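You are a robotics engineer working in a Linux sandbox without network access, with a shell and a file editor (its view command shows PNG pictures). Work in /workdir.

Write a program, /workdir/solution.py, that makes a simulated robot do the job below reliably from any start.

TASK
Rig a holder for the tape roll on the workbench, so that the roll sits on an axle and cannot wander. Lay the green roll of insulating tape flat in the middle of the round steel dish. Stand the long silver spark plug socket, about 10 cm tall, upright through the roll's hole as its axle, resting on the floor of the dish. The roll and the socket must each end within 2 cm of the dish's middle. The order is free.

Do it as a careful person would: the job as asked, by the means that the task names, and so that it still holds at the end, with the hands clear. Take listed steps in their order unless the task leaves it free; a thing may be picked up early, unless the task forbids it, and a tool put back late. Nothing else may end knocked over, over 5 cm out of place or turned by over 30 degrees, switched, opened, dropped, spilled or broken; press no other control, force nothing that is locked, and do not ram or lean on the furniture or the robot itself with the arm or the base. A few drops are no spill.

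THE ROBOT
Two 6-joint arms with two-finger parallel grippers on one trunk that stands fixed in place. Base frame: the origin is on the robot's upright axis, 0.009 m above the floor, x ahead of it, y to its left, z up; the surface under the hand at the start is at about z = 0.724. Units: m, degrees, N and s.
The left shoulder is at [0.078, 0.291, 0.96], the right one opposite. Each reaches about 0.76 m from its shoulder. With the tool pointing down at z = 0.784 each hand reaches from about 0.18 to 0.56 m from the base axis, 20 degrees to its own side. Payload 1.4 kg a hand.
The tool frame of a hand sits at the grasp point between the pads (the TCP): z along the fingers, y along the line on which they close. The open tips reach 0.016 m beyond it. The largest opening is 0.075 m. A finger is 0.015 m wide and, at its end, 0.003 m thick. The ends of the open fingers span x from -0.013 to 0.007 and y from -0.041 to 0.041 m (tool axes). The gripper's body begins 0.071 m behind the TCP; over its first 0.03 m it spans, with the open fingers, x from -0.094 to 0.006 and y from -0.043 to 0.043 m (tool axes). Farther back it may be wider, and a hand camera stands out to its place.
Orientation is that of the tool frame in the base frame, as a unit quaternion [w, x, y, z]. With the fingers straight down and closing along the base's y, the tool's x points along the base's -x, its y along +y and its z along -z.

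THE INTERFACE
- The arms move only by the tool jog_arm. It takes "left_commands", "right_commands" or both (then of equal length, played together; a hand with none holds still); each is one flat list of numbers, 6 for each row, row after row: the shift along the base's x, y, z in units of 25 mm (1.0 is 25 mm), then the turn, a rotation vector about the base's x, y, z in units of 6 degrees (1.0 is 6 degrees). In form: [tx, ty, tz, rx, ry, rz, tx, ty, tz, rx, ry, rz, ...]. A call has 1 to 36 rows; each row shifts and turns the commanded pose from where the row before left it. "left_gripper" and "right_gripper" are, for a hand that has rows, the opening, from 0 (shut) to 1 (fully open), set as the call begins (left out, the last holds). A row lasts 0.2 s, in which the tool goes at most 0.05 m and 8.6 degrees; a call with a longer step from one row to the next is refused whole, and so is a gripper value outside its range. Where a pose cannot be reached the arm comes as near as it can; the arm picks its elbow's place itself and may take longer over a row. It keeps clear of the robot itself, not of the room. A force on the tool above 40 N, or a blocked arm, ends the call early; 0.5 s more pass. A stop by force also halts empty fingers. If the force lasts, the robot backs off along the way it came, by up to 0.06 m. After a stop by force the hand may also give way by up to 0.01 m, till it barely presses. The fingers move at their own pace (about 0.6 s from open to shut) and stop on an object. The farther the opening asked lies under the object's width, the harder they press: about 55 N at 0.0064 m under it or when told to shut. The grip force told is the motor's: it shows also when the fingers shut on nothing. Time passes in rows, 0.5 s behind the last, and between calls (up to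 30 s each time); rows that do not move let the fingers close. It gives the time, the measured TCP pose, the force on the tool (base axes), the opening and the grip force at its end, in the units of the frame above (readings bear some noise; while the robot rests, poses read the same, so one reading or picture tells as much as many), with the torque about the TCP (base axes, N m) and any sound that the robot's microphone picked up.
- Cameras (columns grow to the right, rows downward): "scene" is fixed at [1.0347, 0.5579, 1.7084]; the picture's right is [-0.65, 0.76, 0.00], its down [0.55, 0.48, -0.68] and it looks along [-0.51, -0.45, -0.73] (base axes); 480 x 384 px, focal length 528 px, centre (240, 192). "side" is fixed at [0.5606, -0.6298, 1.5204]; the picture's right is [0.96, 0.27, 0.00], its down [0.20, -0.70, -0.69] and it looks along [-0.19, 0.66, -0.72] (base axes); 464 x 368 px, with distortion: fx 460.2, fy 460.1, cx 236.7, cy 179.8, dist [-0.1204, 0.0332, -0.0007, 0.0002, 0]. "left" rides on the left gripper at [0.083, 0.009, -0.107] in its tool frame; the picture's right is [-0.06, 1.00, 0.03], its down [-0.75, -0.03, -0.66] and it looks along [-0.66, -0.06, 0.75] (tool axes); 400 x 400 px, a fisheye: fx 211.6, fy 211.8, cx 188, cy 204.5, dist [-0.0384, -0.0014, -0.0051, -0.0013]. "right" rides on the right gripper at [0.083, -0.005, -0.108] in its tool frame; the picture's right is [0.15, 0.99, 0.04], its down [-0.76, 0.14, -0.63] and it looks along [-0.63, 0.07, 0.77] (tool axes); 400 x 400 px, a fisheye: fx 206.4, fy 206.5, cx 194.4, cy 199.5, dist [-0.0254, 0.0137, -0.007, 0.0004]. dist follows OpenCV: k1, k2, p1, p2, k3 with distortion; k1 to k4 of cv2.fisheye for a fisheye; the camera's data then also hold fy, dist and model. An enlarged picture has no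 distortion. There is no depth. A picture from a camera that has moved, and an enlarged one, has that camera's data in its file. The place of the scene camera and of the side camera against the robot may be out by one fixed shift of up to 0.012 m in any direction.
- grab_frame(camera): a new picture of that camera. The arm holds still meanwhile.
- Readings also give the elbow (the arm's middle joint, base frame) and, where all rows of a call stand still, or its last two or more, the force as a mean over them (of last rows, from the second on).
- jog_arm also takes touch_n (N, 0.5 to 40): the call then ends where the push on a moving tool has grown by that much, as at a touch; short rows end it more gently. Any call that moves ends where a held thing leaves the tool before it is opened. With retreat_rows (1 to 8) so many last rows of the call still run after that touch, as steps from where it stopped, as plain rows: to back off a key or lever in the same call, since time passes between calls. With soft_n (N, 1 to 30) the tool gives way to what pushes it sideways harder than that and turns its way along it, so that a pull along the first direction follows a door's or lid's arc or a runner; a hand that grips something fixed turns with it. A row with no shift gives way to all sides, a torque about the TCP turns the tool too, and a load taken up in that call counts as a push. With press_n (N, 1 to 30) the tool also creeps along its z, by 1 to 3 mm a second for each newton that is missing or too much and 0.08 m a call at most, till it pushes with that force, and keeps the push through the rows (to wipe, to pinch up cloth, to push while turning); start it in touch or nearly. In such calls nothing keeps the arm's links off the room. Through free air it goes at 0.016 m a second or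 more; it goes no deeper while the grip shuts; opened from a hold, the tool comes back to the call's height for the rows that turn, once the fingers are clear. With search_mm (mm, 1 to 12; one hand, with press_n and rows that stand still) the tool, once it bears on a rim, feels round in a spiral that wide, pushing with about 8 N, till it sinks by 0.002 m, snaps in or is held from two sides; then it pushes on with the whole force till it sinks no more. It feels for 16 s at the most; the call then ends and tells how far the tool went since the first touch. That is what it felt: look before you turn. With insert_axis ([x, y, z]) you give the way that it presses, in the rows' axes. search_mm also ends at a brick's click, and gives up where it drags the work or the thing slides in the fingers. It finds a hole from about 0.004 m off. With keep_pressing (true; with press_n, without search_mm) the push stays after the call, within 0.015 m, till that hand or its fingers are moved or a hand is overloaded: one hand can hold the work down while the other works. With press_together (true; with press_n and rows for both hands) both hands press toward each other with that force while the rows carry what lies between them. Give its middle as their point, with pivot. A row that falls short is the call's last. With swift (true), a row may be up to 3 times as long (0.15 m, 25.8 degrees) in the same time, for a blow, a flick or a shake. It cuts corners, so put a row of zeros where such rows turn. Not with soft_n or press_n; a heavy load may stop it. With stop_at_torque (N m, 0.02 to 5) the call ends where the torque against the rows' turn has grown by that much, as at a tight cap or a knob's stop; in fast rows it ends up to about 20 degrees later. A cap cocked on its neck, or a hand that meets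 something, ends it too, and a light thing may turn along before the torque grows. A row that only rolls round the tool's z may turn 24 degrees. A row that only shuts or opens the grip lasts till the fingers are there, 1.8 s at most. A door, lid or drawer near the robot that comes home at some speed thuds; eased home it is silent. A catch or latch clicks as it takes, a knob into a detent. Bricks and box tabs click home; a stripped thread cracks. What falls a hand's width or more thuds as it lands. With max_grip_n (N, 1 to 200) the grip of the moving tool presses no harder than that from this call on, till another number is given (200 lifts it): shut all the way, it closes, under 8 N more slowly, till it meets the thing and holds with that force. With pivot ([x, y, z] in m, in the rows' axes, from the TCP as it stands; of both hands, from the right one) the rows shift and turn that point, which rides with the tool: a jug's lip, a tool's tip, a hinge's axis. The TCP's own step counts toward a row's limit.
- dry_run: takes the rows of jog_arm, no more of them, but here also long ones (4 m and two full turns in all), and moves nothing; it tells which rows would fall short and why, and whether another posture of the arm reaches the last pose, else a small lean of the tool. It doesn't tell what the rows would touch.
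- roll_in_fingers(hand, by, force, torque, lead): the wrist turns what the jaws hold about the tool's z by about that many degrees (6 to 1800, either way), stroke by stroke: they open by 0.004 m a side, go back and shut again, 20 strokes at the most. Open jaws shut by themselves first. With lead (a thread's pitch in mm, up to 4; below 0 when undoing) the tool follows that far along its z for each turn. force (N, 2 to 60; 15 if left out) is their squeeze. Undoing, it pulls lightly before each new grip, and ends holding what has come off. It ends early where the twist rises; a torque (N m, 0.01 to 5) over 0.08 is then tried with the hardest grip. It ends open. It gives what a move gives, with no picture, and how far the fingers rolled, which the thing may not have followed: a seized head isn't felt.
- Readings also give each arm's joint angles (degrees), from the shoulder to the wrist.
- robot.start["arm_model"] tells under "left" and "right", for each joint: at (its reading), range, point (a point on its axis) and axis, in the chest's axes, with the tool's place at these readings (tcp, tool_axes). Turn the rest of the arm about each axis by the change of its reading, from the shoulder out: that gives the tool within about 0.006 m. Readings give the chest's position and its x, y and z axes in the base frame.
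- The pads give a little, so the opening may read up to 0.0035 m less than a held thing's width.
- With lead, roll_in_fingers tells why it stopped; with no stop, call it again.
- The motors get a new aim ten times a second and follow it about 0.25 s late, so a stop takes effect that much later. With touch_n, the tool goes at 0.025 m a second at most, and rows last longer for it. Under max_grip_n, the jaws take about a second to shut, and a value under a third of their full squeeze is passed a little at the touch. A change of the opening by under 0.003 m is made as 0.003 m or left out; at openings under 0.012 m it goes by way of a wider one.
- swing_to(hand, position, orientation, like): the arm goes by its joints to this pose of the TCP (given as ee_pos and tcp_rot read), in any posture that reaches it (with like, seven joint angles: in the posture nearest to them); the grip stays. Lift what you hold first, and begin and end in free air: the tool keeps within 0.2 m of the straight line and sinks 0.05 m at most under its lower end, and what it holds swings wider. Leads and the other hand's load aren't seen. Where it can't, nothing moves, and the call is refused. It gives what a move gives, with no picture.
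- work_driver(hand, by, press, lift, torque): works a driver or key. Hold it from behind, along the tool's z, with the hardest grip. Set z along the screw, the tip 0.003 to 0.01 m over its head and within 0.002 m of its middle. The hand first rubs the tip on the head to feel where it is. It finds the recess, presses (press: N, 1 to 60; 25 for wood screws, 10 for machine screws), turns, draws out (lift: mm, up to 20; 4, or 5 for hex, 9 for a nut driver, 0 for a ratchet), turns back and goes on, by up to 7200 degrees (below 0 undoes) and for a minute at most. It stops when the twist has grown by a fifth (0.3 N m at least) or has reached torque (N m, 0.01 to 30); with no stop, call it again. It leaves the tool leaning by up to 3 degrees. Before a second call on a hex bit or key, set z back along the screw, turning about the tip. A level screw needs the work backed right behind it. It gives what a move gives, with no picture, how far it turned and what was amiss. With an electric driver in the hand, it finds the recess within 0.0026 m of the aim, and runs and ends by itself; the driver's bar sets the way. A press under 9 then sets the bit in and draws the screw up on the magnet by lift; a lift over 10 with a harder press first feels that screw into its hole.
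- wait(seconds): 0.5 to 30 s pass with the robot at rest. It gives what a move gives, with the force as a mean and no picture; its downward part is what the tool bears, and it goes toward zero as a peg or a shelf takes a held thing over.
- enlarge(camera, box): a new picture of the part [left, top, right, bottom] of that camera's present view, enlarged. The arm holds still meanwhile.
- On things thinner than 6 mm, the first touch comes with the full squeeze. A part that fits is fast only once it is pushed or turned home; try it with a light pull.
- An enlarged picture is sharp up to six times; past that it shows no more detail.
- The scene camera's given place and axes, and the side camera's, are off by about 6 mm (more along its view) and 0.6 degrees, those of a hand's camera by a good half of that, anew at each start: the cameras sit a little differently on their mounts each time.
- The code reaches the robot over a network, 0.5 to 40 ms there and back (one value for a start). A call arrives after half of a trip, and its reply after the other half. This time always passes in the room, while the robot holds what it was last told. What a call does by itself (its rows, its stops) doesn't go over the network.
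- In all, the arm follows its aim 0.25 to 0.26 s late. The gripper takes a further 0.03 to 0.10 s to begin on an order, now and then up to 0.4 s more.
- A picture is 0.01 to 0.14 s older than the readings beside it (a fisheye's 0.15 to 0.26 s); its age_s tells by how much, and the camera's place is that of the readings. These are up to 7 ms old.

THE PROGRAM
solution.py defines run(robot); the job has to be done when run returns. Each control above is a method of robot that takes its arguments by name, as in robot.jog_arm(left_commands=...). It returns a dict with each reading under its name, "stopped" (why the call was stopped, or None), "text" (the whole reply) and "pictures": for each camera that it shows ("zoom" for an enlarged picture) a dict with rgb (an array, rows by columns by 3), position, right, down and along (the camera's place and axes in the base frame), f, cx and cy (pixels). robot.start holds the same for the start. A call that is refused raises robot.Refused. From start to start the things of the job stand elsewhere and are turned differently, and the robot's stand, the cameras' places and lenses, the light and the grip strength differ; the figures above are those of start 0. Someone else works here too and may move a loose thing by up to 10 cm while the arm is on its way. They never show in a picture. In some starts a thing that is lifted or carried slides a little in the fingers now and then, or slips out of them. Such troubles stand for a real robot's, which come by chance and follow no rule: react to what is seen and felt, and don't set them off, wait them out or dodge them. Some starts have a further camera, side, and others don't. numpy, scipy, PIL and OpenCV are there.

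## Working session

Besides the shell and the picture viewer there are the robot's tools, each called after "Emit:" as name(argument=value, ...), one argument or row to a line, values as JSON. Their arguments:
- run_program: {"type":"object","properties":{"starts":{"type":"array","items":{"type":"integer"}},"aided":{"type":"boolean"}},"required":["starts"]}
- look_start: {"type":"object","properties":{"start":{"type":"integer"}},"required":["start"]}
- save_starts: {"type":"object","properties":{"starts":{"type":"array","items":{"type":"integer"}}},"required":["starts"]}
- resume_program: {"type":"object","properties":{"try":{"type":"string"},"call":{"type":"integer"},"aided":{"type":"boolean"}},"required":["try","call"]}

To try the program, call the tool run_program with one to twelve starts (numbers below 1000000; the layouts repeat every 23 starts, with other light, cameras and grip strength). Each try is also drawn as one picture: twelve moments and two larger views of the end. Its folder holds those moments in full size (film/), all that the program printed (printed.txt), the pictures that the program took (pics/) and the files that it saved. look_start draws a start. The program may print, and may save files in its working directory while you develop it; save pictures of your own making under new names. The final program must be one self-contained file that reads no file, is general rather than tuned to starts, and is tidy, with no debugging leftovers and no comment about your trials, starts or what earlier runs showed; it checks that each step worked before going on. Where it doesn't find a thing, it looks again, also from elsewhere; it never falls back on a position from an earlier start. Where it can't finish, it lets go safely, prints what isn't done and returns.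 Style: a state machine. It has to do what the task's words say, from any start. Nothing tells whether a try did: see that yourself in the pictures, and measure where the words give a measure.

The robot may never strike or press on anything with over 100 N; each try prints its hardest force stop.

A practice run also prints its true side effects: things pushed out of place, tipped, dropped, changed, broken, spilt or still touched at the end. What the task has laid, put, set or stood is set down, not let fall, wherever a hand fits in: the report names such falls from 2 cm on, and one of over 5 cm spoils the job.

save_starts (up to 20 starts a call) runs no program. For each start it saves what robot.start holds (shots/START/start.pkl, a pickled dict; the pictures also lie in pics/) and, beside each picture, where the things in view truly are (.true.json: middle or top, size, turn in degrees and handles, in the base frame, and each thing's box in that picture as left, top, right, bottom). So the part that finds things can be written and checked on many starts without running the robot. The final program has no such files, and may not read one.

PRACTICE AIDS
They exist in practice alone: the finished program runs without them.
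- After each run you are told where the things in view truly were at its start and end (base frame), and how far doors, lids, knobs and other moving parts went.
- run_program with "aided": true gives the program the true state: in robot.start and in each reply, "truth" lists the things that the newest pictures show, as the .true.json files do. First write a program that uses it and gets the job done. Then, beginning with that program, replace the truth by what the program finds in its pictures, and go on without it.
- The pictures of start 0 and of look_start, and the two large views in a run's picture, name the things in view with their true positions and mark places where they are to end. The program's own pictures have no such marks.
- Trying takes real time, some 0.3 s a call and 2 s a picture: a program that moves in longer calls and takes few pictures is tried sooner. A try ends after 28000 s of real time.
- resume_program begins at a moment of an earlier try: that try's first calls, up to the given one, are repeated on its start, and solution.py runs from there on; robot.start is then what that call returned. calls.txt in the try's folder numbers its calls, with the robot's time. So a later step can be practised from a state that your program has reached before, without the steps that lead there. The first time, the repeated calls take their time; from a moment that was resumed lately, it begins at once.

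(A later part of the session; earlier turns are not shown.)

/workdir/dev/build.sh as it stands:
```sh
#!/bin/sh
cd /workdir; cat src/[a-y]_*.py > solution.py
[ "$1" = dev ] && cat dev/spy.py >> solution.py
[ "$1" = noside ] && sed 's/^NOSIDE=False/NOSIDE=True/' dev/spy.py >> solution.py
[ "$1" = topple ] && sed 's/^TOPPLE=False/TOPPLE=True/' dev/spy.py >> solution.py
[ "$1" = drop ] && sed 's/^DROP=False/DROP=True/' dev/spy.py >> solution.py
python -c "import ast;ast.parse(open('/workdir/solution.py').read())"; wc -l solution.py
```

```bash
cd /workdir && sh dev/build.sh && sed -n 1,520p solution.py
```

```text
1445 solution.py
"""Lay the tape roll in the middle of the steel dish and stand the socket through it."""
from collections import namedtuple
from enum import Enum, auto

import cv2
import numpy as np
from scipy import ndimage
from scipy.spatial.transform import Rotation

UP = np.array([0.0, 0.0, 1.0])


# ---------------------------------------------------------------- geometry

def norm(v):
    return np.linalg.norm(v, axis=-1)


def unit(v):
    return v / (norm(v)[..., None] + 1e-12)


def turn(rotvec):
    return Rotation.from_rotvec(rotvec).as_matrix()


def turn_between(before, after):
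    """Rotation vector, in base axes, that takes one orientation to the other."""
    return Rotation.from_matrix(after @ np.swapaxes(before, -1, -2)).as_rotvec()


def angle_about(axis, a, b):
    """The turn about the axis that takes direction a to direction b."""
    a, b = np.cross(axis, a), np.cross(axis, b)
    return np.arctan2(np.sum(np.cross(a, b) * axis, axis=-1), np.sum(a * b, axis=-1))


def turned(axis, angles, vectors):
    return Rotation.from_rotvec(axis * angles[:, None]).apply(vectors)


def flat(v):
    return v * np.array([1.0, 1.0, 0.0])


def apart(a, b):
    """Distance as seen from above."""
    return norm(flat(a - b))


def at_height(eye, point, z):
    """Where the line of sight to the point crosses that height."""
    return eye + (point - eye) * (z - eye[2]) / (point[2] - eye[2])


def heading_of(v):
    return np.degrees(np.arctan2(v[..., 1], v[..., 0]))


def compass(count):
    """Level directions, evenly spread."""
    return turned(UP, np.arange(count) * 2 * np.pi / count, [1.0, 0.0, 0.0])


def lean_against(axis):
    """The fingers' lean (degrees) against an axis that is given in tool axes."""
    return np.degrees(np.arctan2(-axis[0], -axis[2]))


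def tool_axes(heading, lean):
    """Jaws level, fingers leaning from straight down toward the heading (degrees)."""
    angles = np.stack(np.broadcast_arrays(heading, 180.0 - lean), axis=-1)
    return Rotation.from_euler("ZY", angles.reshape(-1, 2), degrees=True).as_matrix().reshape(*angles.shape[:-1], 3, 3)


# ---------------------------------------------------------------- pictures

class View:
    """One picture with its camera."""

    def __init__(self, picture):
        self.picture, self.rgb = picture, picture["rgb"].astype(np.float32)
        self.eye = np.array(picture["position"], float)
        self.axes = np.array([picture["right"], picture["down"], picture["along"]], float)
        self.f = np.array([picture["f"], picture.get("fy", picture["f"])])
        self.centre = np.array([picture["cx"], picture["cy"]]) - 0.5
        self.fisheye = picture.get("model") == "fisheye"
        self.dist = picture.get("dist")
        self.size = np.array(self.rgb.shape[1::-1])

    def distort(self, xy):
        k, r2 = self.dist, np.sum(xy * xy, axis=-1, keepdims=True)
        if k is None:
            return xy
        if self.fisheye:
            r2 = np.minimum(r2, 1.8)
            return xy * (1 + r2 * (k[0] + r2 * (k[1] + r2 * (k[2] + r2 * k[3]))))
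        r2, skew = np.minimum(r2, 1.5), np.array([k[3], k[2]])
        return xy * (1 + r2 * (k[0] + r2 * (k[1] + r2 * k[4])) + 2 * (xy @ skew)[..., None]) + r2 * skew

    def project(self, points):
        v = (points - self.eye) @ self.axes.T
        if self.fisheye:
            xy = unit(v[..., :2]) * np.arctan2(norm(v[..., :2]), v[..., 2])[..., None]
        else:
            xy = v[..., :2] / np.maximum(v[..., 2:], 1e-3)
        return self.distort(xy) * self.f + self.centre

    def ray(self, pixels):
        seen = xy = (np.asarray(pixels, float) - self.centre) / self.f
        for _ in range(8):
            xy = xy + seen - self.distort(xy)
        r = norm(xy)[..., None]
        v = (unit(xy) * np.sin(r), np.cos(r)) if self.fisheye else (xy, np.ones_like(r))
        return unit(np.concatenate(v, axis=-1)) @ self.axes

    def covers(self, pixels, border=0):
        inside = np.all((pixels >= border) & (pixels <= self.size - 1 - border), axis=-1)
        return inside & (norm((pixels - self.centre) / self.f) < 1.0) if self.fisheye else inside

    def box_round(self, point, radius):
        """The box of pixels that holds a ball; not so small that enlarging it shows nothing more."""
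        half = np.clip(radius / self.metres_per_pixel(point), self.size.min() / 12, self.size.min() / 3)
        middle = np.clip(self.project(point), half, self.size - half)
        return [int(v) for v in np.r_[middle - half, middle + half]]

    def metres_per_pixel(self, point):
        across = unit(np.cross(point - self.eye, self.axes[1])) * 1e-3
        return 1e-3 / norm(self.project(point + across) - self.project(point))


def sample(image, pixels):
    return cv2.remap(image, np.clip(pixels, -9, 9999).astype(np.float32), None, cv2.INTER_LINEAR,
                     borderMode=cv2.BORDER_REPLICATE)


# ---------------------------------------------------------------- shapes

# Proportions of the things, for a socket 0.1 m long; their common scale is measured.
TAPE_R, TAPE_H, CORE_R, HOLE_R = 0.0322, 0.0198, 0.02123, 0.01793
DISH_R, DISH_H, FLOOR_R, FLOOR_H, SEAT_H = 0.0778, 0.0435, 0.0664, 0.012, 0.014
SOCKET_R, SOCKET_H, END_R, BORE_R, DRIVE_R = 0.0144, 0.1, 0.0138, 0.01085, 0.005
BENCH_H = 0.787

ANY, GREEN, DARK, HIDDEN = range(4)  # kinds of edge, by what is seen on their inner side


class Body:
    """A round thing: the middle of its foot, its axis, its scale and a spoke that turns with it."""

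    def __init__(self, foot, axis=UP, scale=1.0, spoke=(1.0, 0.3, 0.2)):
        self.foot, self.axis, self.scale = np.array(foot, float), unit(np.array(axis, float)), scale
        self.spoke = unit(spoke - self.axis * (self.axis @ spoke))
        self.upright = self.axis[2] > 0.93

    def at(self, height):
        return self.foot + self.axis * height * self.scale

    def moved(self, change):
        rot = turn(change[3:])
        return Body(self.foot + change[:3], rot @ self.axis, self.scale, rot @ self.spoke)

    def carried(self, pos, rot):
        """From the axes of a tool at that pose to the base's."""
        return Body(pos + rot @ self.foot, rot @ self.axis, self.scale)

    def gripped(self, pos, rot):
        """From the base's axes to those of a tool at that pose."""
        return self.carried(-pos @ rot, rot.T)

    def facing(self, eye, radius):
        """Directions toward the eye and across, and the angle at which the wall turns away."""
        toward = eye - self.foot
        toward = toward - self.axis * (toward @ self.axis)
        limb = np.arccos(min(0.99, radius * self.scale / norm(toward)))
        return unit(toward), np.cross(self.axis, unit(toward)), limb

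    def arc(self, eye, radius, height, start, end, count, kind):
        toward, across, _ = self.facing(eye, radius)
        angles = np.linspace(start, end, count)[:, None]
        outward = np.cos(angles) * toward + np.sin(angles) * across
        return self.at(height) + outward * radius * self.scale, outward, kind

    def flanks(self, eye, radius, low, high, count, kind):
        toward, across, limb = self.facing(eye, radius)
        spine = self.at(np.linspace(low, high, count)[:, None])
        outwards = [np.cos(limb) * toward + side * np.sin(limb) * across for side in (-1, 1)]
        return [(spine + out * radius * self.scale, np.tile(out, (count, 1)), kind) for out in outwards]

    def hole(self, eye, radius, height, sides):
        steps = np.linspace(-0.83, 0.83, 60 // sides)[:, None] * np.tan(np.pi / sides)
        kind = DARK if unit(eye - self.at(height)) @ self.axis * (1 if height else -1) > 0.12 else HIDDEN
        return [(self.at(height) + (out + steps * np.cross(self.axis, out)) * radius * self.scale, out, kind)
                for out in turned(self.axis, np.arange(sides) * 2 * np.pi / sides, self.spoke)]


def lying_socket(place, axis, scale):
    """The socket on its side, with its middle over that place on the bench."""
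    return Body(place + scale * (SOCKET_R * UP - SOCKET_H / 2 * axis), axis, scale)


def tipped_tape(middle, axis, scale):
    return Body(middle - scale * TAPE_H / 2 * axis, axis, scale)


def end_for_end(socket):
    return Body(socket.at(SOCKET_H), -socket.axis, socket.scale)


def tape_outline(body, eye):
    limb = body.facing(eye, TAPE_R)[2]
    return [body.arc(eye, CORE_R, TAPE_H, -3.1, 3.1, 70, -GREEN),
            body.arc(eye, HOLE_R, TAPE_H, -3.1, 3.1, 40, DARK),
            body.arc(eye, TAPE_R, TAPE_H, limb, 2 * np.pi - limb, 50, GREEN),
            body.arc(eye, TAPE_R, TAPE_H, -limb, limb, 30, ANY),
            body.arc(eye, TAPE_R, 0, -limb, limb, 20, GREEN),
            *body.flanks(eye, TAPE_R, 0.002, TAPE_H - 0.002, 8, GREEN)]


def dish_outline(body, eye):
    return [body.arc(eye, DISH_R, DISH_H, -3.1, 3.1, 120, ANY),
            body.arc(eye, FLOOR_R, FLOOR_H, 1.5, 2 * np.pi - 1.5, 60, ANY)]


def shaft_outline(body, eye):
    """The socket as seen from the side."""
    limb = 0.85 * body.facing(eye, SOCKET_R)[2]
    return [*body.flanks(eye, SOCKET_R, 0.003, SOCKET_H - 0.003, 50, ANY),
            body.arc(eye, END_R, 0, -limb, limb, 24, ANY), body.arc(eye, END_R, SOCKET_H, -limb, limb, 24, ANY)]


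def socket_outline(body, eye):
    """The standing socket with its six-sided bore."""
    return [*shaft_outline(body, eye), body.arc(eye, END_R, SOCKET_H, 1.4, 2 * np.pi - 1.4, 26, ANY),
            *body.hole(eye, BORE_R, SOCKET_H, 6)]


def lying_outline(body, eye):
    """The lying socket, which shows its bore, its square drive or neither."""
    return [*shaft_outline(body, eye), *body.hole(eye, BORE_R, SOCKET_H, 6), *body.hole(eye, DRIVE_R, 0, 4)]


def finger_outline(rot, opening):
    """The outline of both fingertips for a body whose foot is the TCP."""
    edges = [((6.6, 2.6, 12.4), (6.6, 7.0, -11.6), 12), ((6.6, -1.2, 10.4), (6.6, 1.3, -26.6), 12),
             ((4.6, 0.0, 14.4), (-3.4, 0.0, 14.4), 5), ((-8.2, 0.0, 11.4), (-26.7, 0.0, -13.6), 14),
             ((5.9, 0.5, 14.4), (5.9, 2.0, 14.4), 3)]  # mm, tool axes, y from the pad
    lines = [(np.linspace(a, b, count) / 1000 + [0, opening / 2, 0]) * [1, side, 1] @ rot.T
             for side in (-1, 1) for a, b, count in edges]
    return lambda body, eye: [(body.foot + line, rot @ [0.3, 1, 0], ANY) for line in lines]


# ---------------------------------------------------------------- fitting outlines to edges

class Edges:
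    """The edges of a picture that run beside an outline, and how the outline moves with its body."""

    def __init__(self, view, outline, body, reach):
        curves = {i: curve for i, curve in enumerate(outline(body, view.eye)) if curve[2] != HIDDEN}
        offsets = np.arange(-reach - 2, reach + 3)
        pixels, normals, contrast = [], [], []
        for points, outward, kind in curves.values():
            px = view.project(points)
            along = np.gradient(px, axis=0)
            normal = unit(along[:, ::-1] * [1, -1])
            normal *= np.sign(np.sum(normal * (view.project(points + 1e-3 * outward) - px)))
            strip = px[:, None] + offsets[:, None] * normal[:, None]
            colour = sum(sample(view.rgb, strip + t * along[:, None]) for t in (-0.4, -0.2, 0, 0.2, 0.4)) / 5
            fall = -ndimage.gaussian_filter(colour, (0.7, 1, 0), order=(0, 1, 0), mode="nearest")
            if kind == ANY:
                signal = np.sqrt(fall.mean(axis=2) ** 2 + 6 * fall.var(axis=2))
            else:
                signal = np.sign(kind) * (fall[..., 1] - fall[..., 0] if abs(kind) == GREEN else -fall.mean(axis=2))
            contrast.append(signal * view.covers(strip, 2))
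            pixels.append(px)
            normals.append(normal)
        self.curve = np.concatenate([np.full(len(px), i) for i, px in enumerate(pixels)])
        self.pixels, self.normals, c = np.vstack(pixels), np.vstack(normals), np.vstack(contrast)
        left, mid, right = c[:, 1:-3], c[:, 2:-2], c[:, 3:-1]
        usual = np.median(np.abs(c), axis=1, keepdims=True)
        floor = 0.5 + 1.2 * np.minimum(usual, np.median(usual))
        self.strength = ((mid > left) & (mid >= right) & (mid > 0)) * mid ** 2 / (mid ** 2 + 4 * floor ** 2)
        self.place = offsets[2:-2] + (right - left) / (2 * np.maximum(2 * mid - left - right, 1e-6))
        self.reach = reach
        moved = [outline(body.moved(step), view.eye) for step in 1e-4 * np.eye(6)]
        moved = np.array([np.vstack([shape[i][0] for i in curves]) for shape in moved])
        self.slope = np.sum((view.project(moved) - self.pixels) * self.normals, axis=2).T / 1e-4

    def search(self, start, cover, mean, stiffness, rng):
        """The change of pose that lays most of the outline on edges (cross-entropy search)."""
        rows, best = np.arange(len(self.slope)), start
        least = 0.001 * cover
        for width in np.geomspace(max(1.5, self.reach / 8), 1.2, 5):
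            taps = np.arange(-int(2 * width) - 1, int(2 * width) + 2)
            near = np.exp(ndimage.grey_dilation(np.log(self.strength + 1e-6), mode="constant", cval=-14,
                                                structure=-(taps[None] / width) ** 2 / 2))
            near = np.pad(near, ((0, 0), (1, 1)))
            tries = best + rng.standard_normal((3000, 6)) @ np.linalg.cholesky(cover).T
            tries[0] = best
            column = np.clip(tries @ self.slope.T + self.reach + 1.5, 0, near.shape[1] - 1).astype(int)
            score = near[rows, column].mean(axis=1) - 0.003 * np.sum((tries - mean) @ stiffness * (tries - mean), axis=1)
            elite = tries[np.argsort(-score)[:40]]
            best, cover = elite[0], np.cov(elite.T) + least
        return best

    def refine(self, change, mean, stiffness):
        """Least squares on the nearest edges: the change and each point's support."""
        rows = np.arange(len(self.slope))
        for width in (2.0, 1.5, 1.2, 1.0, 1.0):
            weights = self.strength * np.exp(-(self.place - (self.slope @ change)[:, None]) ** 2 / (2 * width ** 2))
            pick = weights.argmax(axis=1)
            support = weights[rows, pick]
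            weighted = self.slope.T * support
            pull = weighted @ np.where(support > 0, self.place[rows, pick], 0) + stiffness @ mean
            change = np.linalg.solve(weighted @ self.slope + stiffness, pull)
        return change, support


def fit(view, outline, guess, shift, tilt, depth=None, starts=3):
    """Fit a body to a picture. The guess may be off by shift (m), by depth along the view and by tilt (degrees)."""
    sight = unit(guess.foot - view.eye)
    prior = np.diag(np.repeat([shift, np.radians(tilt)], 3) ** 2)
    prior[:3, :3] += ((depth or shift) ** 2 - shift ** 2) * np.outer(sight, sight)
    prior[3:, 3:] += 0.04 * np.outer(guess.axis, guess.axis)
    stiffness = np.linalg.inv(prior)
    swing = shift + 0.001 * tilt + 0.04 * (depth or 0) / norm(guess.foot - view.eye)
    reach = int(np.clip(2.5 * swing / view.metres_per_pixel(guess.foot), 8, 70))
    rng, bodies = np.random.default_rng(0), []
    for _ in range(starts):
        guess, total = guess.moved(np.r_[0, 0, 0, guess.axis * np.pi / 3 / starts]), np.zeros(6)
        for span in (reach, max(6, reach // 3)):
            edges = Edges(view, outline, guess.moved(total), span)
            change = edges.search(np.zeros(6), prior * (span / reach) ** 2, -total, stiffness, rng)
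            total += edges.refine(change, -total, stiffness)[0]
        edges = Edges(view, outline, guess.moved(total), 8)
        change, support = edges.refine(np.zeros(6), -total, stiffness)
        body = guess.moved(total + change)
        body.view, body.match = view, support.mean()
        body.matches = np.bincount(edges.curve, support) / np.bincount(edges.curve)
        bodies.append(body)
    return max(bodies, key=lambda body: body.match)


# ---------------------------------------------------------------- finding things in a whole picture

CELL = 0.0025


class Plan:
    """A grid over the bench onto which pictures are laid flat."""

    def __init__(self, middle=(0.5, 0.0), half=(0.5, 1.05)):
        xs, ys = (np.arange(m - h, m + h, CELL) for m, h in zip(middle, half))
        self.points = np.stack(np.meshgrid(xs, ys, [0.0], indexing="ij"), axis=-1)[:, :, 0]

    def lay(self, view, image, z):
        pixels = view.project(self.points + z * UP)
        return sample(image, pixels), view.covers(pixels, 1)

    def peaks(self, score, spacing, count):
        tops = np.argwhere((score == ndimage.maximum_filter(score, int(spacing / CELL))) & (score > 0))
        tops = tops[np.argsort(-score[tuple(tops.T)])[:count]]
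        return [(float(score[i, j]), self.points[i, j]) for i, j in tops]


def ring_kernel(inner, outer):
    """Averaging weights over a ring on the plan, and the direction of each from the middle."""
    steps = np.arange(-int(outer / CELL) - 1, int(outer / CELL) + 2) * CELL
    place = steps[:, None] + 1j * steps
    weights = np.clip((outer - abs(place)) / CELL + 0.5, 0, 1) - np.clip((inner - abs(place)) / CELL + 0.5, 0, 1) * (inner > 0)
    return weights / weights.sum(), np.angle(place)


def ring_mean(image, inner, outer):
    return cv2.filter2D(image.astype(np.float32), -1, ring_kernel(inner, outer)[0])


def ring_least(image, inner, outer):
    """Like ring_mean, but drawn down by the ring's lowest sector."""
    weights, angle = ring_kernel(inner, outer)
    sectors = [weights * np.maximum(np.cos(angle - a), 0) ** 2 for a in np.arange(6) * np.pi / 3]
    means = np.array([cv2.filter2D(image, -1, sector / sector.sum()) for sector in sectors])
    return (means.min(axis=0) + means.mean(axis=0)) / 2


def bar_mean(image, axis, length, width, shift=0.0):
    """The mean over a bar on the plan that is shifted along its axis."""
    steps = np.arange(-int((length / 2 + abs(shift) + width) / CELL), int((length / 2 + abs(shift) + width) / CELL) + 1) * CELL
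    place = (steps[:, None] + 1j * steps) * (axis[0] - 1j * axis[1]) - shift
    weights = (abs(place.real) < length / 2) & (abs(place.imag) < width / 2)
    return cv2.filter2D(image, -1, weights / weights.sum())


def grain(image, faint):
    """Edges as complex numbers: twice their normal's angle, and a strength that tends to 1 above the faint."""
    slope = ndimage.gaussian_filter(image, 0.75, order=(1, 0)) + 1j * ndimage.gaussian_filter(image, 0.75, order=(0, 1))
    return slope ** 2 / (abs(slope) ** 2 + faint ** 2)


def running_along(edges, way):
    return -(edges * (way[..., 0] - 1j * way[..., 1]) ** 2).real


def lightness(view):
    return np.log(view.rgb.mean(axis=2) + 10)


def warmth(view):
    """Red against blue: high on the wooden top, low on steel and on the robot."""
    rgb = cv2.GaussianBlur(view.rgb, (0, 0), 1)
    return (rgb[..., 0] - 0.3 * rgb[..., 1] - 0.7 * rgb[..., 2]) / (rgb.sum(axis=2) + 15)


def greenness(view):
    red, green, blue = cv2.split(np.log(cv2.GaussianBlur(view.rgb, (0, 0), 0.8) + 12))
    return np.minimum(green - red, green - blue)


def tape_scores(plan, view, bench, scale):
    """A ring of the roll's size that is green all round, with less green inside it and outside."""
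    green, seen = plan.lay(view, greenness(view), bench + TAPE_H * scale)
    ring = ring_least(green, CORE_R * scale, TAPE_R * scale)
    beside = 0.7 * ring_mean(green, 0, CORE_R * scale) + 0.3 * ring_mean(green, 1.2 * TAPE_R * scale, 1.7 * TAPE_R * scale)
    return seen * (ring - beside) * np.clip(0.4 + ring / 0.2, 0, 1)


def rim_votes(plan, view, z, radius):
    """For each cell, how much of a level circle round it runs along edges."""
    grey, seen = plan.lay(view, lightness(view), z)
    edges = seen * grain(grey, 0.05)
    weights, angle = ring_kernel(radius - 0.003, radius + 0.003)
    return (cv2.filter2D(edges.real, -1, weights * np.cos(2 * angle))
            + cv2.filter2D(edges.imag, -1, weights * np.sin(2 * angle)))


def dish_scores(plan, view, bench, scale):
    """A rim of the dish's size with grey inside it and wood round it."""
    rim, radius = bench + DISH_H * scale, DISH_R * scale
    warm, seen = plan.lay(view, warmth(view), rim)
    greyer = ring_mean(warm, 1.15 * radius, 1.5 * radius) - ring_mean(warm, 0.6 * radius, 0.95 * radius)
    votes = rim_votes(plan, view, rim, radius - 0.002) + 0.5 * rim_votes(plan, view, bench + FLOOR_H * scale, FLOOR_R * scale)
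    return seen * np.maximum(votes, 0) * np.clip(0.2 + greyer / 0.06, 0, 1)


def socket_scores(plan, view, bench, scale):
    """A dark bore at the socket's height, over two upright edges that end on wood."""
    grey = lightness(view)
    top, seen = plan.lay(view, grey + 3 * warmth(view), bench + SOCKET_H * scale)
    bore = ring_least(top, 0.0115 * scale, 0.016 * scale) - ring_mean(top, 0, 0.008 * scale)
    away = unit(flat(plan.points - view.eye))
    cells = np.stack(np.meshgrid(np.arange(top.shape[1]), np.arange(top.shape[0])), axis=-1)
    upright = np.mean([running_along(grain(plan.lay(view, grey, bench + height * scale)[0], 0.02), away)
                       for height in np.linspace(0.01, 0.095, 8)], axis=0)
    aside = away[..., :2] * [1, -1] * SOCKET_R * scale / CELL
    flanks, beside = (np.mean([sample(upright, cells + side * k * aside) for side in (-1, 1)], axis=0) for k in (0.9, 1.8))
    warm = plan.lay(view, warmth(view), bench)[0]
    wood = np.clip(ring_mean(warm, 0, 0.03) / 0.06, 0.1, 1)
    return seen * wood * np.clip(bore, 0, 1.2) * np.clip(0.2 + flanks - 0.5 * beside, 0, 1.2)


def lying_guesses(plan, view, bench, scale, count):
    """Scores and poses of grey bars of the socket's size, with edges along them that end where they end."""
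    (grey, seen), (warm, _) = (plan.lay(view, image, bench + SOCKET_R * scale) for image in (lightness(view), warmth(view)))
    length, width = SOCKET_H * scale, 2.4 * SOCKET_R * scale
    edges, wood = grain(grey, 0.1), ring_mean(warm, 0.03, 0.07)
    for axis in compass(24)[:12]:
        streaks = running_along(edges, axis)
        halves = np.minimum(*(bar_mean(streaks, axis, length / 2, width, side * length / 4) for side in (-1, 1)))
        beyond = sum(bar_mean(streaks, axis, 0.04, width, side * (length / 2 + 0.02)) for side in (-1, 1))
        greyer = wood - bar_mean(warm, axis, length, width / 2)
        scores = seen * np.maximum(halves - 0.6 * beyond, 0) * np.clip(0.3 + greyer / 0.05, 0, 1) * np.clip(wood / 0.05, 0.1, 1)
        for score, place in plan.peaks(scores, 0.05, count):
            yield score, lying_socket(place + bench * UP, axis, scale)


def tipped_guesses(plan, view, bench, scale, count):
    """Scores and places of green spots that may be the roll on its tread or leaning on something."""
    radius = TAPE_R * scale
    green, seen = plan.lay(view, greenness(view), bench + radius)
    spot = ring_mean(green, 0, radius)
    scores = seen * (spot - ring_mean(green, 1.7 * radius, 2.2 * radius)) * np.clip(0.6 + spot / 0.2, 0, 1)
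    for score, place in plan.peaks(scores, 0.06, count):
        yield score, tipped_tape(place + (bench + radius) * UP, unit(flat(view.eye - place)), scale)


def shade(body, radius, height, start=-3.0, end=3.0):
    """The brightness along an arc of a body that was seen."""
    return np.median(sample(body.view.rgb, body.view.project(body.arc(body.view.eye, radius, height, start, end, 40, ANY)[0])[None]))


def is_tape(body):
    return body.match > 0.42 and body.matches[0] > 0.45


def is_dish(body):
    """Rim and floor are there, and the floor is steel like the wall, not dark oil in a tub."""
    floor, wall = shade(body, 0.6 * FLOOR_R, FLOOR_H, 2, 4.3), shade(body, 0.92 * DISH_R, 0.65 * DISH_H, 2, 4.3)
    return body.matches[0] > 0.45 and body.matches[1] > 0.3 and floor > 0.5 * wall


def is_socket(body):
    """Flanks are there, and either the bore or the whole rim round it."""
    top = max(body.matches[5:].sum() / 6, body.matches[3:5].mean())
    return body.matches[:2].mean() > 0.2 and body.match > 0.38 and body.match + top > 0.98


def shows_hole(body):
    return body.matches[4:].sum() > 0.6 * len(body.matches[4:])


def is_lying(body):
    return body.match > 0.45 and (shows_hole(body) or body.matches[2:4].min() > 0.42)


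def is_tipped(body):
    return is_tape(body) and body.match > 0.57


def fit_lying(view, guess):
    """The lying socket; it is taken to lie the other way round only where a hole shows that."""
```

```bash
cd /workdir && sed -n 520,995p solution.py
```

```text
    """The lying socket; it is taken to lie the other way round only where a hole shows that."""
    same, other = (fit(view, lying_outline, body, 0.008, 4.0, 0.006) for body in (guess, end_for_end(guess)))
    return other if shows_hole(other) and other.match > same.match else same


def fit_tipped(view, guess):
    """The roll at any slant, begun from axes all round the line of sight."""
    middle = guess.at(TAPE_H / 2)
    sight = unit(view.eye - middle)
    aside = turned(sight, np.arange(8) * np.pi / 4, unit(np.cross(sight, UP)))
    guesses = [tipped_tape(middle, axis, guess.scale) for slant in (0.45, 1.0, 2.4) for axis in unit(sight + slant * aside)]
    best = max((fit(view, tape_outline, body, 0.005, 10, 0.012, starts=1) for body in guesses), key=lambda body: body.match)
    return fit(view, tape_outline, best, 0.003, 5, 0.012)


def find_sheen(view, known):
    """The lying socket near its known place, by its sheen; from close by its flanks mirror the wood and fade."""
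    middle, length, width = known.at(SOCKET_H / 2), SOCKET_H * known.scale, 2 * SOCKET_R * known.scale
    plan = Plan(middle[:2], (0.13, 0.13))
    sheen, seen = plan.lay(view, lightness(view) - 4 * warmth(view), middle[2] + 0.35 * width)
    sheen = seen * np.clip(sheen - np.median(sheen), 0, 1)
    score = sum(share * bar_mean(sheen, known.axis, long, wide)
                for share, long, wide in ((1, length, width), (0.3, length, width / 2), (-1, length + 0.02, width + 0.02)))
    peaks = plan.peaks((score - 0.05) * (apart(plan.points, middle) < 0.03), 0.05, 1)
    return known.moved(np.r_[flat(peaks[0][1] - middle), 0, 0, 0]) if peaks else None


Kind = namedtuple("Kind", "name radius height weight scores outline passes")
TAPE = Kind("tape roll", TAPE_R, TAPE_H, 0.3, tape_scores, tape_outline, is_tape)
DISH = Kind("dish", DISH_R, DISH_H, None, dish_scores, dish_outline, is_dish)
SOCKET = Kind("socket", SOCKET_R, SOCKET_H, 1.8, socket_scores, socket_outline, is_socket)

# How the things are found once they have fallen over.
Fallen = namedtuple("Fallen", "guesses fit passes")
FALLEN = {TAPE: Fallen(tipped_guesses, fit_tipped, is_tipped), SOCKET: Fallen(lying_guesses, fit_lying, is_lying)}


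def mark(kind, body):
    """The point of a thing that a camera places best."""
    return body.at(kind.height if body.upright else kind.height / 2)


class Camera:
    """A camera that can search for a thing and measure it."""

    TILT = 0.7  # degrees by which its axes may be off
    LEVELS = (0.0,)  # heights to try, against the expected one

    def __init__(self, robot, name):
        self.robot, self.name = robot, name
        self.first_picture = robot.start["pictures"][name]
        self.offset = np.zeros(3)  # its told place against the place that agrees with the things

    def placed(self, picture):
        view = View(picture)
        view.eye = view.eye - self.offset
        return view

    def steady(self):
        """Wait until a picture will agree with the readings."""

    def frame(self):
        self.steady()
        return self.placed(self.robot.grab_frame(camera=self.name)["pictures"][self.name])

    def zoom(self, point, radius):
        self.steady()
        box = self.placed(self.first_picture).box_round(point, radius)
        return self.placed(self.robot.enlarge(camera=self.name, box=box)["pictures"]["zoom"])

    def measure(self, kind, guesses, depth=0.012):
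        """The thing at one of these guesses, or None."""
        view = self.zoom(guesses[0].at(kind.height / 2), np.hypot(kind.radius, kind.height / 2) + 0.025)
        if guesses[0].upright:
            fits = filter(kind.passes, (fit(view, kind.outline, guess, 0.005, self.TILT, depth) for guess in guesses))
        else:
            fits = filter(FALLEN[kind].passes, (FALLEN[kind].fit(view, guess) for guess in guesses))
        return max(fits, key=lambda body: body.match, default=None)

    def search(self, kind, plan, floor, scale, tries, depth=0.012, fallen=False):
        """The thing at one of the likeliest places of the plan, or None."""
        view, ranked = self.frame(), []
        for z in np.add(floor, self.LEVELS):
            if fallen:
                ranked += FALLEN[kind].guesses(plan, view, z, scale, tries)
            else:
                ranked += [(score, Body(place + z * UP, UP, scale))
                           for score, place in plan.peaks(kind.scores(plan, view, z, scale), 0.03 + kind.radius, tries)]
        guesses = [guess for _, guess in sorted(ranked, key=lambda entry: -entry[0])]
        for _ in range(tries):
            if not guesses:
                break
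            first = mark(kind, guesses[0])
            alike = [g for g in guesses if norm(at_height(view.eye, mark(kind, g), first[2]) - first) < kind.radius]
            body = self.measure(kind, alike[:4], depth)
            if body:
                return body
            guesses = [g for g in guesses if g not in alike]
        return None


# ---------------------------------------------------------------- arms

JAW_OPEN = 0.075

# Balls that enclose fingers, gripper, wrist and camera stalk: x, y (to either side), z in tool axes, and radius.
HAND_BALLS = np.array([
    (0.0, 0.040, 0.008, 0.008), (-0.006, 0.041, -0.015, 0.013), (-0.012, 0.040, -0.045, 0.020),
    (-0.050, 0.040, -0.055, 0.022), (-0.006, 0.062, -0.070, 0.014), (-0.045, 0.058, -0.075, 0.018),
    (-0.080, 0.058, -0.075, 0.018), (-0.015, 0.025, -0.088, 0.025), (-0.044, 0.0, -0.120, 0.040),
    (-0.044, 0.0, -0.170, 0.040), (-0.044, 0.0, -0.220, 0.050), (0.020, 0.005, -0.125, 0.013),
    (0.045, 0.005, -0.122, 0.013), (0.070, 0.005, -0.120, 0.013)])


class Trouble(Exception):
    """A step has not worked; the state machine looks again and plans anew."""


class Hand(Camera):
    """One arm with its camera. Its poses are the readings as corrected by what that camera has seen."""

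    TILT = 3.0
    LEVELS = np.linspace(-0.036, 0.036, 7)
    JOINTS = [0, 1, 3, 4, 5, 6]
    PLAY = np.radians([0.2, 0.7, 0.4, 0.4, 0.2, 0.25])  # lead that a joint needs to overcome its friction
    STIFFNESS = np.array([80.0, 80.0, 80.0, 10.0, 10.0, 10.0])  # N m per radian

    def __init__(self, robot, name):
        super().__init__(robot, name)
        self.reading, self.at_rest = robot.start, True
        model = robot.start["arm_model"][name]
        chest, axes = np.array(robot.start["chest position"]), np.array(robot.start["chest axes"])
        self.q_model = np.radians(model["at"])[self.JOINTS]
        self.limits = np.radians(model["range"])[self.JOINTS]
        self.pivots = chest + np.array(model["point"])[self.JOINTS] @ axes
        self.hinges = unit(np.array(model["axis"])[self.JOINTS] @ axes)
        self.p_model = chest + np.array(model["tcp"]) @ axes
        self.r_model = Rotation.from_matrix((np.array(model["tool_axes"]) @ axes).T).as_matrix()
        self.base = self.pivots[0]
        self.skew = np.eye(3)  # the true hand against its reading, in tool axes
        self.slack = np.zeros(6)  # by which each joint's command leads it, for friction
        self.lead = np.zeros(6)  # shift and turn by which the tool's command leads it, for a load or a push
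        self.load = 0.0
        self.unlucky = []  # the jaws' directions in steps that have failed
        self.home = self.heading_to(self.pos)
        first = View(self.first_picture)
        fingers = fit(first, finger_outline(self.rot, self.opening), Body(self.pos), 0.003, 0.01)
        self.lens = (first.eye - (fingers.foot if fingers.match > 0.45 else self.pos)) @ self.rot
        self.lens_axes = first.axes @ self.rot
        self.balls = np.vstack([HAND_BALLS, HAND_BALLS * [1, -1, 1, 1], np.r_[self.lens - 0.014 * self.lens_axes[2], 0.016]])

    @property
    def pos(self):
        return self.reading[self.name + "_ee_pos"] - self.offset

    @property
    def rot(self):
        return Rotation.from_quat(np.roll(self.reading[self.name + "_tcp_rot"], -1)).as_matrix() @ self.skew

    @property
    def opening(self):
        return self.reading[self.name + "_opening"]

    def heading_to(self, point):
        return heading_of(point - self.base)

    def hang(self, rot):
        """How far the hand's lowest point lies under the TCP."""
        return np.max(self.balls[:, 3] - rot[..., 2, :] @ self.balls[:, :3].T, axis=-1)

    def placed(self, picture):
        view = View(picture)
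        view.eye, view.axes = self.pos + self.rot @ self.lens, self.lens_axes @ self.rot.T
        return view

    def steady(self):
        if not self.at_rest:
            self.reading, self.at_rest = self.robot.wait(seconds=0.5), True

    def forward(self, q):
        """TCP places and orientations for rows of joint angles, and each joint's lever for a weight."""
        rot, shift = np.tile(np.eye(3), (len(q), 1, 1)), np.zeros((len(q), 3))
        pivots, hinges = [], []
        for j in range(6):
            pivots.append(rot @ self.pivots[j] + shift)
            hinges.append(rot @ self.hinges[j])
            step = turn(hinges[j] * (q[:, j] - self.q_model[j])[:, None])
            rot, shift = step @ rot, np.einsum("nij,nj->ni", step, shift - pivots[j]) + pivots[j]
        pos = rot @ self.p_model + shift
        levers = np.cross(hinges, pos - np.array(pivots))[..., 2].T
        return pos - self.offset, rot @ self.r_model @ self.skew, levers

    def inverse(self, pos, rot):
        """Joint angles for rows of poses, and the reach (m) that each leaves to spare."""
        yaw, pitch, _, _, swing, roll = self.hinges
        base, shoulder, elbow, wrist, fork, flange = self.pivots
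        knuckle = flange + roll * ((fork - flange) @ roll)
        change = rot @ self.skew.T @ self.r_model.T
        reach = pos + self.offset + change @ (knuckle - self.p_model) - base
        heading = angle_about(yaw, knuckle - base, reach)
        roll_now, swing_rolled, reach = (turned(yaw, -heading, v) for v in (change @ roll, change @ swing, reach))
        swing_now = unit(np.cross(pitch, roll_now)) * np.sign(swing @ np.cross(pitch, roll))
        dip = angle_about(pitch, swing, swing_now)
        span = base + reach + turned(pitch, dip, wrist - knuckle) - shoulder
        upper, fore = elbow - shoulder, wrist - elbow
        cosine = (norm(span) ** 2 - upper @ upper - fore @ fore) / (2 * norm(upper) * norm(fore))
        bend = np.arccos(np.clip(cosine, -1, 0.96)) - angle_about(pitch, upper, fore)
        lift = angle_about(pitch, upper + turned(pitch, bend, fore), span)
        q = self.q_model + np.stack([heading, lift, bend, dip - lift - bend,
                                     angle_about(swing_now, turned(pitch, dip, roll), roll_now),
                                     angle_about(roll_now, swing_now, swing_rolled)], axis=1)
        q = (q + np.pi) % (2 * np.pi) - np.pi
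        room = np.minimum(q - self.limits[:, 0], self.limits[:, 1] - q).min(axis=1)
        return q, np.minimum(norm(upper) + norm(fore) - 0.009 - norm(span), 0.17 * (room - 0.1))

    def within_reach(self, pos, rot):
        """The nearest pose that the arm can take: drawn in, pushed out or tilted outward."""
        inward = unit(flat(self.base - pos))
        shifts, tilts = (grid.ravel() for grid in np.meshgrid(np.arange(-50, 100) / 500, np.radians(np.arange(0, 60, 2))))
        places, axes = pos + np.outer(shifts, inward), turn(np.outer(tilts, np.cross(UP, inward))) @ rot
        beyond = np.maximum(-0.002 - self.inverse(places, axes)[1], 0)
        best = np.argmin(np.abs(shifts) + 0.4 * tilts + 100 * beyond)
        return places[best], axes[best]

    def shortfall(self, pos, rot):
        near, tilted = self.within_reach(pos, rot)
        return norm(near - pos) + 0.1 * norm(turn_between(rot, tilted))

    def between(self, before, after):
        """The tool's shifts and turns between rows of joint angles."""
        (pos, rot, _), (new_pos, new_rot, _) = self.forward(before), self.forward(after)
        return np.hstack([new_pos - pos, turn_between(rot, new_rot)])

    def path_to(self, pos, rot, speed):
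        """Joint angles for an eased move round the shoulder, and the share of the way done at each."""
        first, last = self.inverse(np.array([self.pos, pos]), np.array([self.rot, rot]))[0]
        count = int(1 + max(norm(pos - self.pos) / (0.2 * speed), np.degrees(np.abs(last - first).max()) / 5))
        ease = (1 - np.cos(np.linspace(0, np.pi, count + 1))) / 2
        sweep = angle_about(UP, self.pos - self.base, pos - self.base)
        spokes = np.outer(1 - ease, self.pos - self.base) + np.outer(ease, turn(-sweep * UP) @ (pos - self.base))
        axes = self.forward(first + np.outer(ease, last - first))[1]
        path = self.inverse(self.base + turned(UP, sweep * ease, spokes), axes)[0]
        path[1:] = np.clip(path[1:], self.limits[:, 0] + 0.085, self.limits[:, 1] - 0.085)
        return path, ease

    def jog(self, rows, **options):
        """Send the rows, and tell whether the arm could reach them all."""
        options[self.name + "_commands"] = [float(x) for x in np.ravel(rows)]
        self.reading, self.at_rest = self.robot.jog_arm(**options), False
        if self.reading["stopped"]:
            self.slack, self.lead = np.zeros((2, 6))
            raise Trouble(self.reading["stopped"])
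        return "out of reach" not in self.reading["text"]

    def move(self, pos, rot, speed=0.15):
        """One move to the nearest pose in reach, each joint led by its play and sag; tell the shift and turn left."""
        pos, rot = self.within_reach(pos, rot)
        path, ease = self.path_to(pos, rot, speed)
        leads = self.between(path, path + self.load * self.forward(path)[2] / self.STIFFNESS)
        leads += np.outer(1 - ease, self.lead - leads[0])
        slacks = [self.slack]
        for way in np.diff(path, axis=0):
            slacks.append(slacks[-1] + np.minimum(way ** 2 / 2e-5, 1) * (np.sign(way) * self.PLAY - slacks[-1]))
        aims = path + slacks
        rows = (self.between(aims[:-1], aims[1:]) + np.diff(leads, axis=0)) / np.repeat([0.025, np.radians(6)], 3)
        parts = 1 + np.maximum(norm(rows[:, :3]) / 1.95, norm(rows[:, 3:]) / 1.4).astype(int)
        rows = np.repeat(rows / parts[:, None], parts, axis=0)
        for first in range(0, len(rows), 36):
            if not self.jog(rows[first:first + 36]):
                break
        reached = self.inverse(self.pos[None], self.rot[None])[0][0]
        self.lead, self.slack = leads[-1], np.clip(aims[-1] - reached, -self.PLAY, self.PLAY)
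        self.slack += 0.6 * (slacks[-1] - self.slack) * (np.abs(reached - path[0]) > np.radians(0.15))
        if norm(pos - self.pos) > 0.05:
            raise Trouble(f"the {self.name} arm has stopped short")
        return np.r_[pos - self.pos, turn_between(self.rot, rot)]

    def settle(self, pos, rot, across=0.0015, tries=4):
        """Move, and correct until the hand is that near as seen from above."""
        for _ in range(tries):
            miss = self.move(pos, rot)
            if norm(miss[:2]) < across and abs(miss[2]) < 0.005:
                break

    def lower(self, pos, rot):
        """Go down in short steps until there or until something bears the hand; tell the height that is left."""
        stalls, push = 0, np.zeros(6)
        for _ in range(40):
            gap = self.pos[2] - pos[2]
            if gap < 0.001 or stalls == (2 if gap < 0.035 else 3):
                break
            miss = self.move(pos + UP * max(gap - 0.007, -0.001), rot)
            push = (push + miss) * (miss[2] < -0.002)
            stalls = stalls + 1 if self.pos[2] - pos[2] > gap - 0.0012 else 0
        self.lead = self.lead + push * (stalls > 0)
        return self.pos[2] - pos[2]

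    def grip(self, opening, load=0.0, **options):
        """Open or shut the jaws, and from now on reckon with that load."""
        self.load = load
        self.jog(np.zeros((7, 6)), **{self.name + "_gripper": opening}, **options)


# ---------------------------------------------------------------- choosing arm, lean and heading

SHELF = np.array([0.18, 0.425, 0.865])  # front, half width and top of the shelf that bears the arms
LEANS = np.arange(0.0, 63, 2)  # of the fingers against a thing's axis
ANY_LEANS = np.arange(-138.0, 139, 4)  # the same, for standing a fallen socket up
SWINGS = np.arange(-90.0, 91, 6)  # of the hand's heading against the arm's
TILTS = np.arange(0.0, 11, 2)  # by which the roll may be tipped as it is laid down
RELAY = 1.2  # the cost of handling a thing twice

# A carry. onward: the goal's cost for each of the leans; aside: the pose on the bench, or None for the dish.
Job = namedtuple("Job", "cost kind hand leans onward aside")
# A level move of the TCP, from start by way, that shifts the roll without gripping it.
Stroke = namedtuple("Stroke", "cost kind hand start way rot opening")


def cheapest(jobs):
    return min(jobs, key=lambda job: job.cost)


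def without(things, *kinds):
    return {kind: body for kind, body in things.items() if kind not in kinds}


def room_at(points, things):
    """Distance from each point to the nearest thing or to the robot's shelf."""
    gaps = [norm(np.maximum(np.abs(points) - SHELF, 0)) - 0.008]
    for kind, body in things.items():
        way = points - body.at(kind.height / 2)
        along = way @ body.axis
        beside = norm(way - along[..., None] * body.axis) - kind.radius * body.scale
        if kind is DISH:
            beside = np.maximum(beside, (FLOOR_R - DISH_R) * body.scale - beside)
        gaps.append(np.hypot(np.maximum(beside, 0), np.maximum(np.abs(along) - kind.height / 2 * body.scale, 0)))
    return np.min(gaps, axis=0)


def strain(hand, pos, rot, things):
    """The cost of each pose in a grid of leans by swings: it grows as reach or room run out, and where a step failed."""
    shape, pos, rot = pos.shape[:2], pos.reshape(-1, 3), rot.reshape(-1, 3, 3)
    balls = pos[:, None] + hand.balls[:, :3] @ np.swapaxes(rot, 1, 2)
    room = np.min(np.minimum(room_at(balls, things), apart(balls, hand.base) - 0.06) - hand.balls[:, 3], axis=1)
    spare, spare_above = (hand.inverse(pos + rise * UP, rot)[1] for rise in (0.0, 0.08))
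    lack = np.maximum(1 - np.array([spare, spare_above, room]) / 0.035, 0) ** 2
    swing = angle_about(UP, np.cross(UP, pos - hand.base), rot[..., 1])
    cost = [1, 0.3, 1] @ lack + 200 * np.maximum(-spare, 0) + 400 * np.maximum(0.008 - room, 0) + 0.12 * swing ** 2
    cost += sum(0.2 * np.exp(20 * (rot[..., 1] @ jaws - 1)) for jaws in hand.unlucky)
    return cost.reshape(shape)


def holds(hand, body, leans):
    """The hand's orientations, leans by swings, that have level jaws across the thing's axis."""
    if body.upright:
        return tool_axes(hand.heading_to(body.foot) + SWINGS, leans[:, None])
    return tool_axes(heading_of(body.axis) + 180 * (leans < 0), leans - 90 * np.sign(leans))[:, None]


def grasps(hand, kind, body, things, leans):
    """Places, orientations and costs of the grasps on a thing, leans by swings; on the lying socket, by side shifts."""
    rot = holds(hand, body, leans)
    if kind is SOCKET and body.upright:
        pos = body.at(SOCKET_H - 0.022) - flat(0.004 * rot[..., 2])
        awkward = np.maximum(np.abs(leans[:, None] - 8) - 58, 0) ** 2 / 20
    else:
        height = hand.hang(rot) + 0.002
        ground = body.foot if kind is TAPE else body.at(SOCKET_H - 0.03) - SOCKET_R * body.scale * UP
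        pos = ground + height[..., None] * UP - flat(0.008 * rot[..., 2]) * (kind is TAPE)
        tips = height + rot[..., 2, :] @ [0.006, 0, 0.014] - 0.012 * np.maximum(rot[..., 2, 0], 0)
        awkward = (np.maximum(tips - 0.003, 0) / (0.006 if kind is TAPE else 0.003)) ** 2
    if not body.upright:
        sides = np.array([-1, 0, 1])
        pos, rot, awkward = pos + 0.023 * sides[:, None] * rot[..., 1], rot.repeat(3, axis=1), awkward + np.abs(sides)
    ease = 0.15 * np.minimum(((leans[:, None] - 28) / 30) ** 2, 2)
    return pos, rot, strain(hand, pos, rot, without(things, kind)) + awkward + ease


def best_stroke(hand, starts, way, rot, opening, things, extra):
    """The cheapest in a grid of strokes, each with its extra cost."""
    onward = [strain(hand, starts + part * way, rot, without(things, TAPE)) for part in (0.25, 0.5, 0.75, 1)]
    cost = extra + strain(hand, starts, rot, things) + np.max(onward, axis=0)
    best = np.unravel_index(np.argmin(cost), cost.shape)
    return Stroke(cost[best], TAPE, hand, starts[best], way, rot[best], opening)


def hook(hand, things):
    """A pull toward the shoulder, the hand rolled so that one fingertip is in the roll's hole."""
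    hole, leans = things[TAPE].at(0.8 * TAPE_H), np.arange(46.0, 69, 2)
    rot = tool_axes(hand.heading_to(hole), leans)[:, None] @ turn(np.outer([-0.7, 0.7], UP))
    starts = hole - np.einsum("lsij,sj->lsi", rot, HAND_BALLS[0, :3] * [[1, 1, 1], [1, -1, 1]])
    return best_stroke(hand, starts, 0.06 * unit(flat(hand.base - hole)), rot, 1.0, without(things, TAPE), 0.15 * leans[:, None])


def shoves(hand, things):
    """Pushes that lay the tipped roll over, to either side; the fingers form a fork from which it cannot roll."""
    tape, rim, leans = things[TAPE], things[DISH].at(DISH_H)[2], np.arange(0.0, 51, 2)[:, None]
    top = mark(TAPE, tape) + TAPE_R * tape.scale * unit(UP - tape.axis * tape.axis[2])
    for way in np.outer([-1, 1], unit(flat(tape.axis))):
        rot = tool_axes(heading_of(way) + np.arange(0, 360, 90), leans)
        starts = flat(top) - 0.07 * way + (max(top[2] - 0.02, rim + 0.005) + hand.hang(rot))[..., None] * UP
        cramped = max(0.04 - room_at(mark(TAPE, tape) + 0.04 * way, without(things, TAPE)), 0)
        yield best_stroke(hand, starts, 0.11 * way, rot, 0.45, things, 200 * cramped + ((leans - 18) / 40) ** 2)


class Planner:
    """Finds the next carry on the cheapest way to the goal. Costs are tables of hands by leans."""

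    def __init__(self, hands, things, view, corners):
        self.hands, self.things = hands, things
        a, b, c = corners
        self.spots = np.array([a + flat(u * (b - a) + v * (c - a)) / 8 + [ahead, 0, 0]
                               for u in range(9) for v in range(9 - u) for ahead in (0.0, 0.06)])
        disc = np.vstack([radius * compass(12) for radius in (0.015, 0.03, 0.045, 0.06)])
        warm = sample(warmth(view), view.project(self.spots[:, None] + disc))
        self.clutter = np.mean(warm < 0.4 * np.median(warm), axis=1)

    def free_spots(self, kind, radius):
        """Places between those where the things stood, each with a cost for what is not seen to be bare wood."""
        free = (room_at(self.spots, without(self.things, kind)) > radius) & (apart(self.spots, self.things[DISH].foot) > DISH_R)
        return zip(self.spots[free], 3 * self.clutter[free])

    def costs(self, kind, body, things, leans=LEANS):
        return np.array([grasps(hand, kind, body, things, leans)[2].min(axis=1) for hand in self.hands])

    def dish_costs(self, kind, things):
        dish = things[DISH]
        costs = self.costs(kind, Body(dish.at(SEAT_H), UP, dish.scale), without(things, DISH, TAPE))
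        if kind is SOCKET:
            return costs
        return np.min([[np.interp(LEANS + tilt, LEANS, row) + 0.06 * tilt for row in costs] for tilt in TILTS], axis=0)

    def carry(self, kind, starts, ends, aside=None, rest=0.0, leans=LEANS):
        return cheapest(Job(np.min(a + b) + rest, kind, hand, leans, b, aside) for hand, a, b in zip(self.hands, starts, ends))

    def direct(self, kind, things):
        return self.carry(kind, self.costs(kind, things[kind], things), self.dish_costs(kind, things))

    def at_best(self, kind, things):
        relayed = self.costs(kind, things[kind], things).min() + RELAY + self.dish_costs(kind, things).min()
        return min(self.direct(kind, things).cost, relayed)

    def detours(self, kind, rest):
        """Carries of a thing to each free spot, with the cost of the rest of the work from there."""
        starts = self.costs(kind, self.things[kind], self.things)
        for spot, clutter in self.free_spots(kind, kind.radius + 0.03):
            aside = Body(spot, UP, self.things[kind].scale)
            then = {**self.things, kind: aside}
            yield self.carry(kind, starts, self.costs(kind, aside, then), aside, RELAY + clutter + rest(then))

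    def toward_dish(self, kind):
        """Straight there, by way of a spot for another hand or grasp, or after moving the socket out of the way."""
        best = self.direct(kind, self.things)
        if best.cost > RELAY:
            best = cheapest([best, *self.detours(kind, lambda then: self.direct(kind, then).cost)])
        if kind is TAPE and best.cost > self.at_best(kind, without(self.things, SOCKET)) + 2 * RELAY:
            best = cheapest([best, *self.detours(SOCKET, lambda then: self.at_best(kind, then) + RELAY)])
        return best

    def rightings(self):
        """Carries that stand the fallen socket up, or that first turn it on the bench so that a hand can."""
        def costs(body):
            return self.costs(SOCKET, body, self.things, ANY_LEANS)

        starts, scale = costs(self.things[SOCKET]), self.things[SOCKET].scale
        for spot, clutter in self.free_spots(SOCKET, 0.065):
            stood = Body(spot, UP, scale)
            ends, rest = costs(stood), clutter + self.direct(SOCKET, {**self.things, SOCKET: stood}).cost
            yield self.carry(SOCKET, starts, ends, stood, rest, ANY_LEANS)
            for axis in compass(8):
                laid = lying_socket(spot, axis, scale)
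                halfway = costs(laid)
                yield self.carry(SOCKET, starts, halfway, laid, RELAY + np.min(halfway + ends) + rest, ANY_LEANS)


# ---------------------------------------------------------------- the job
```

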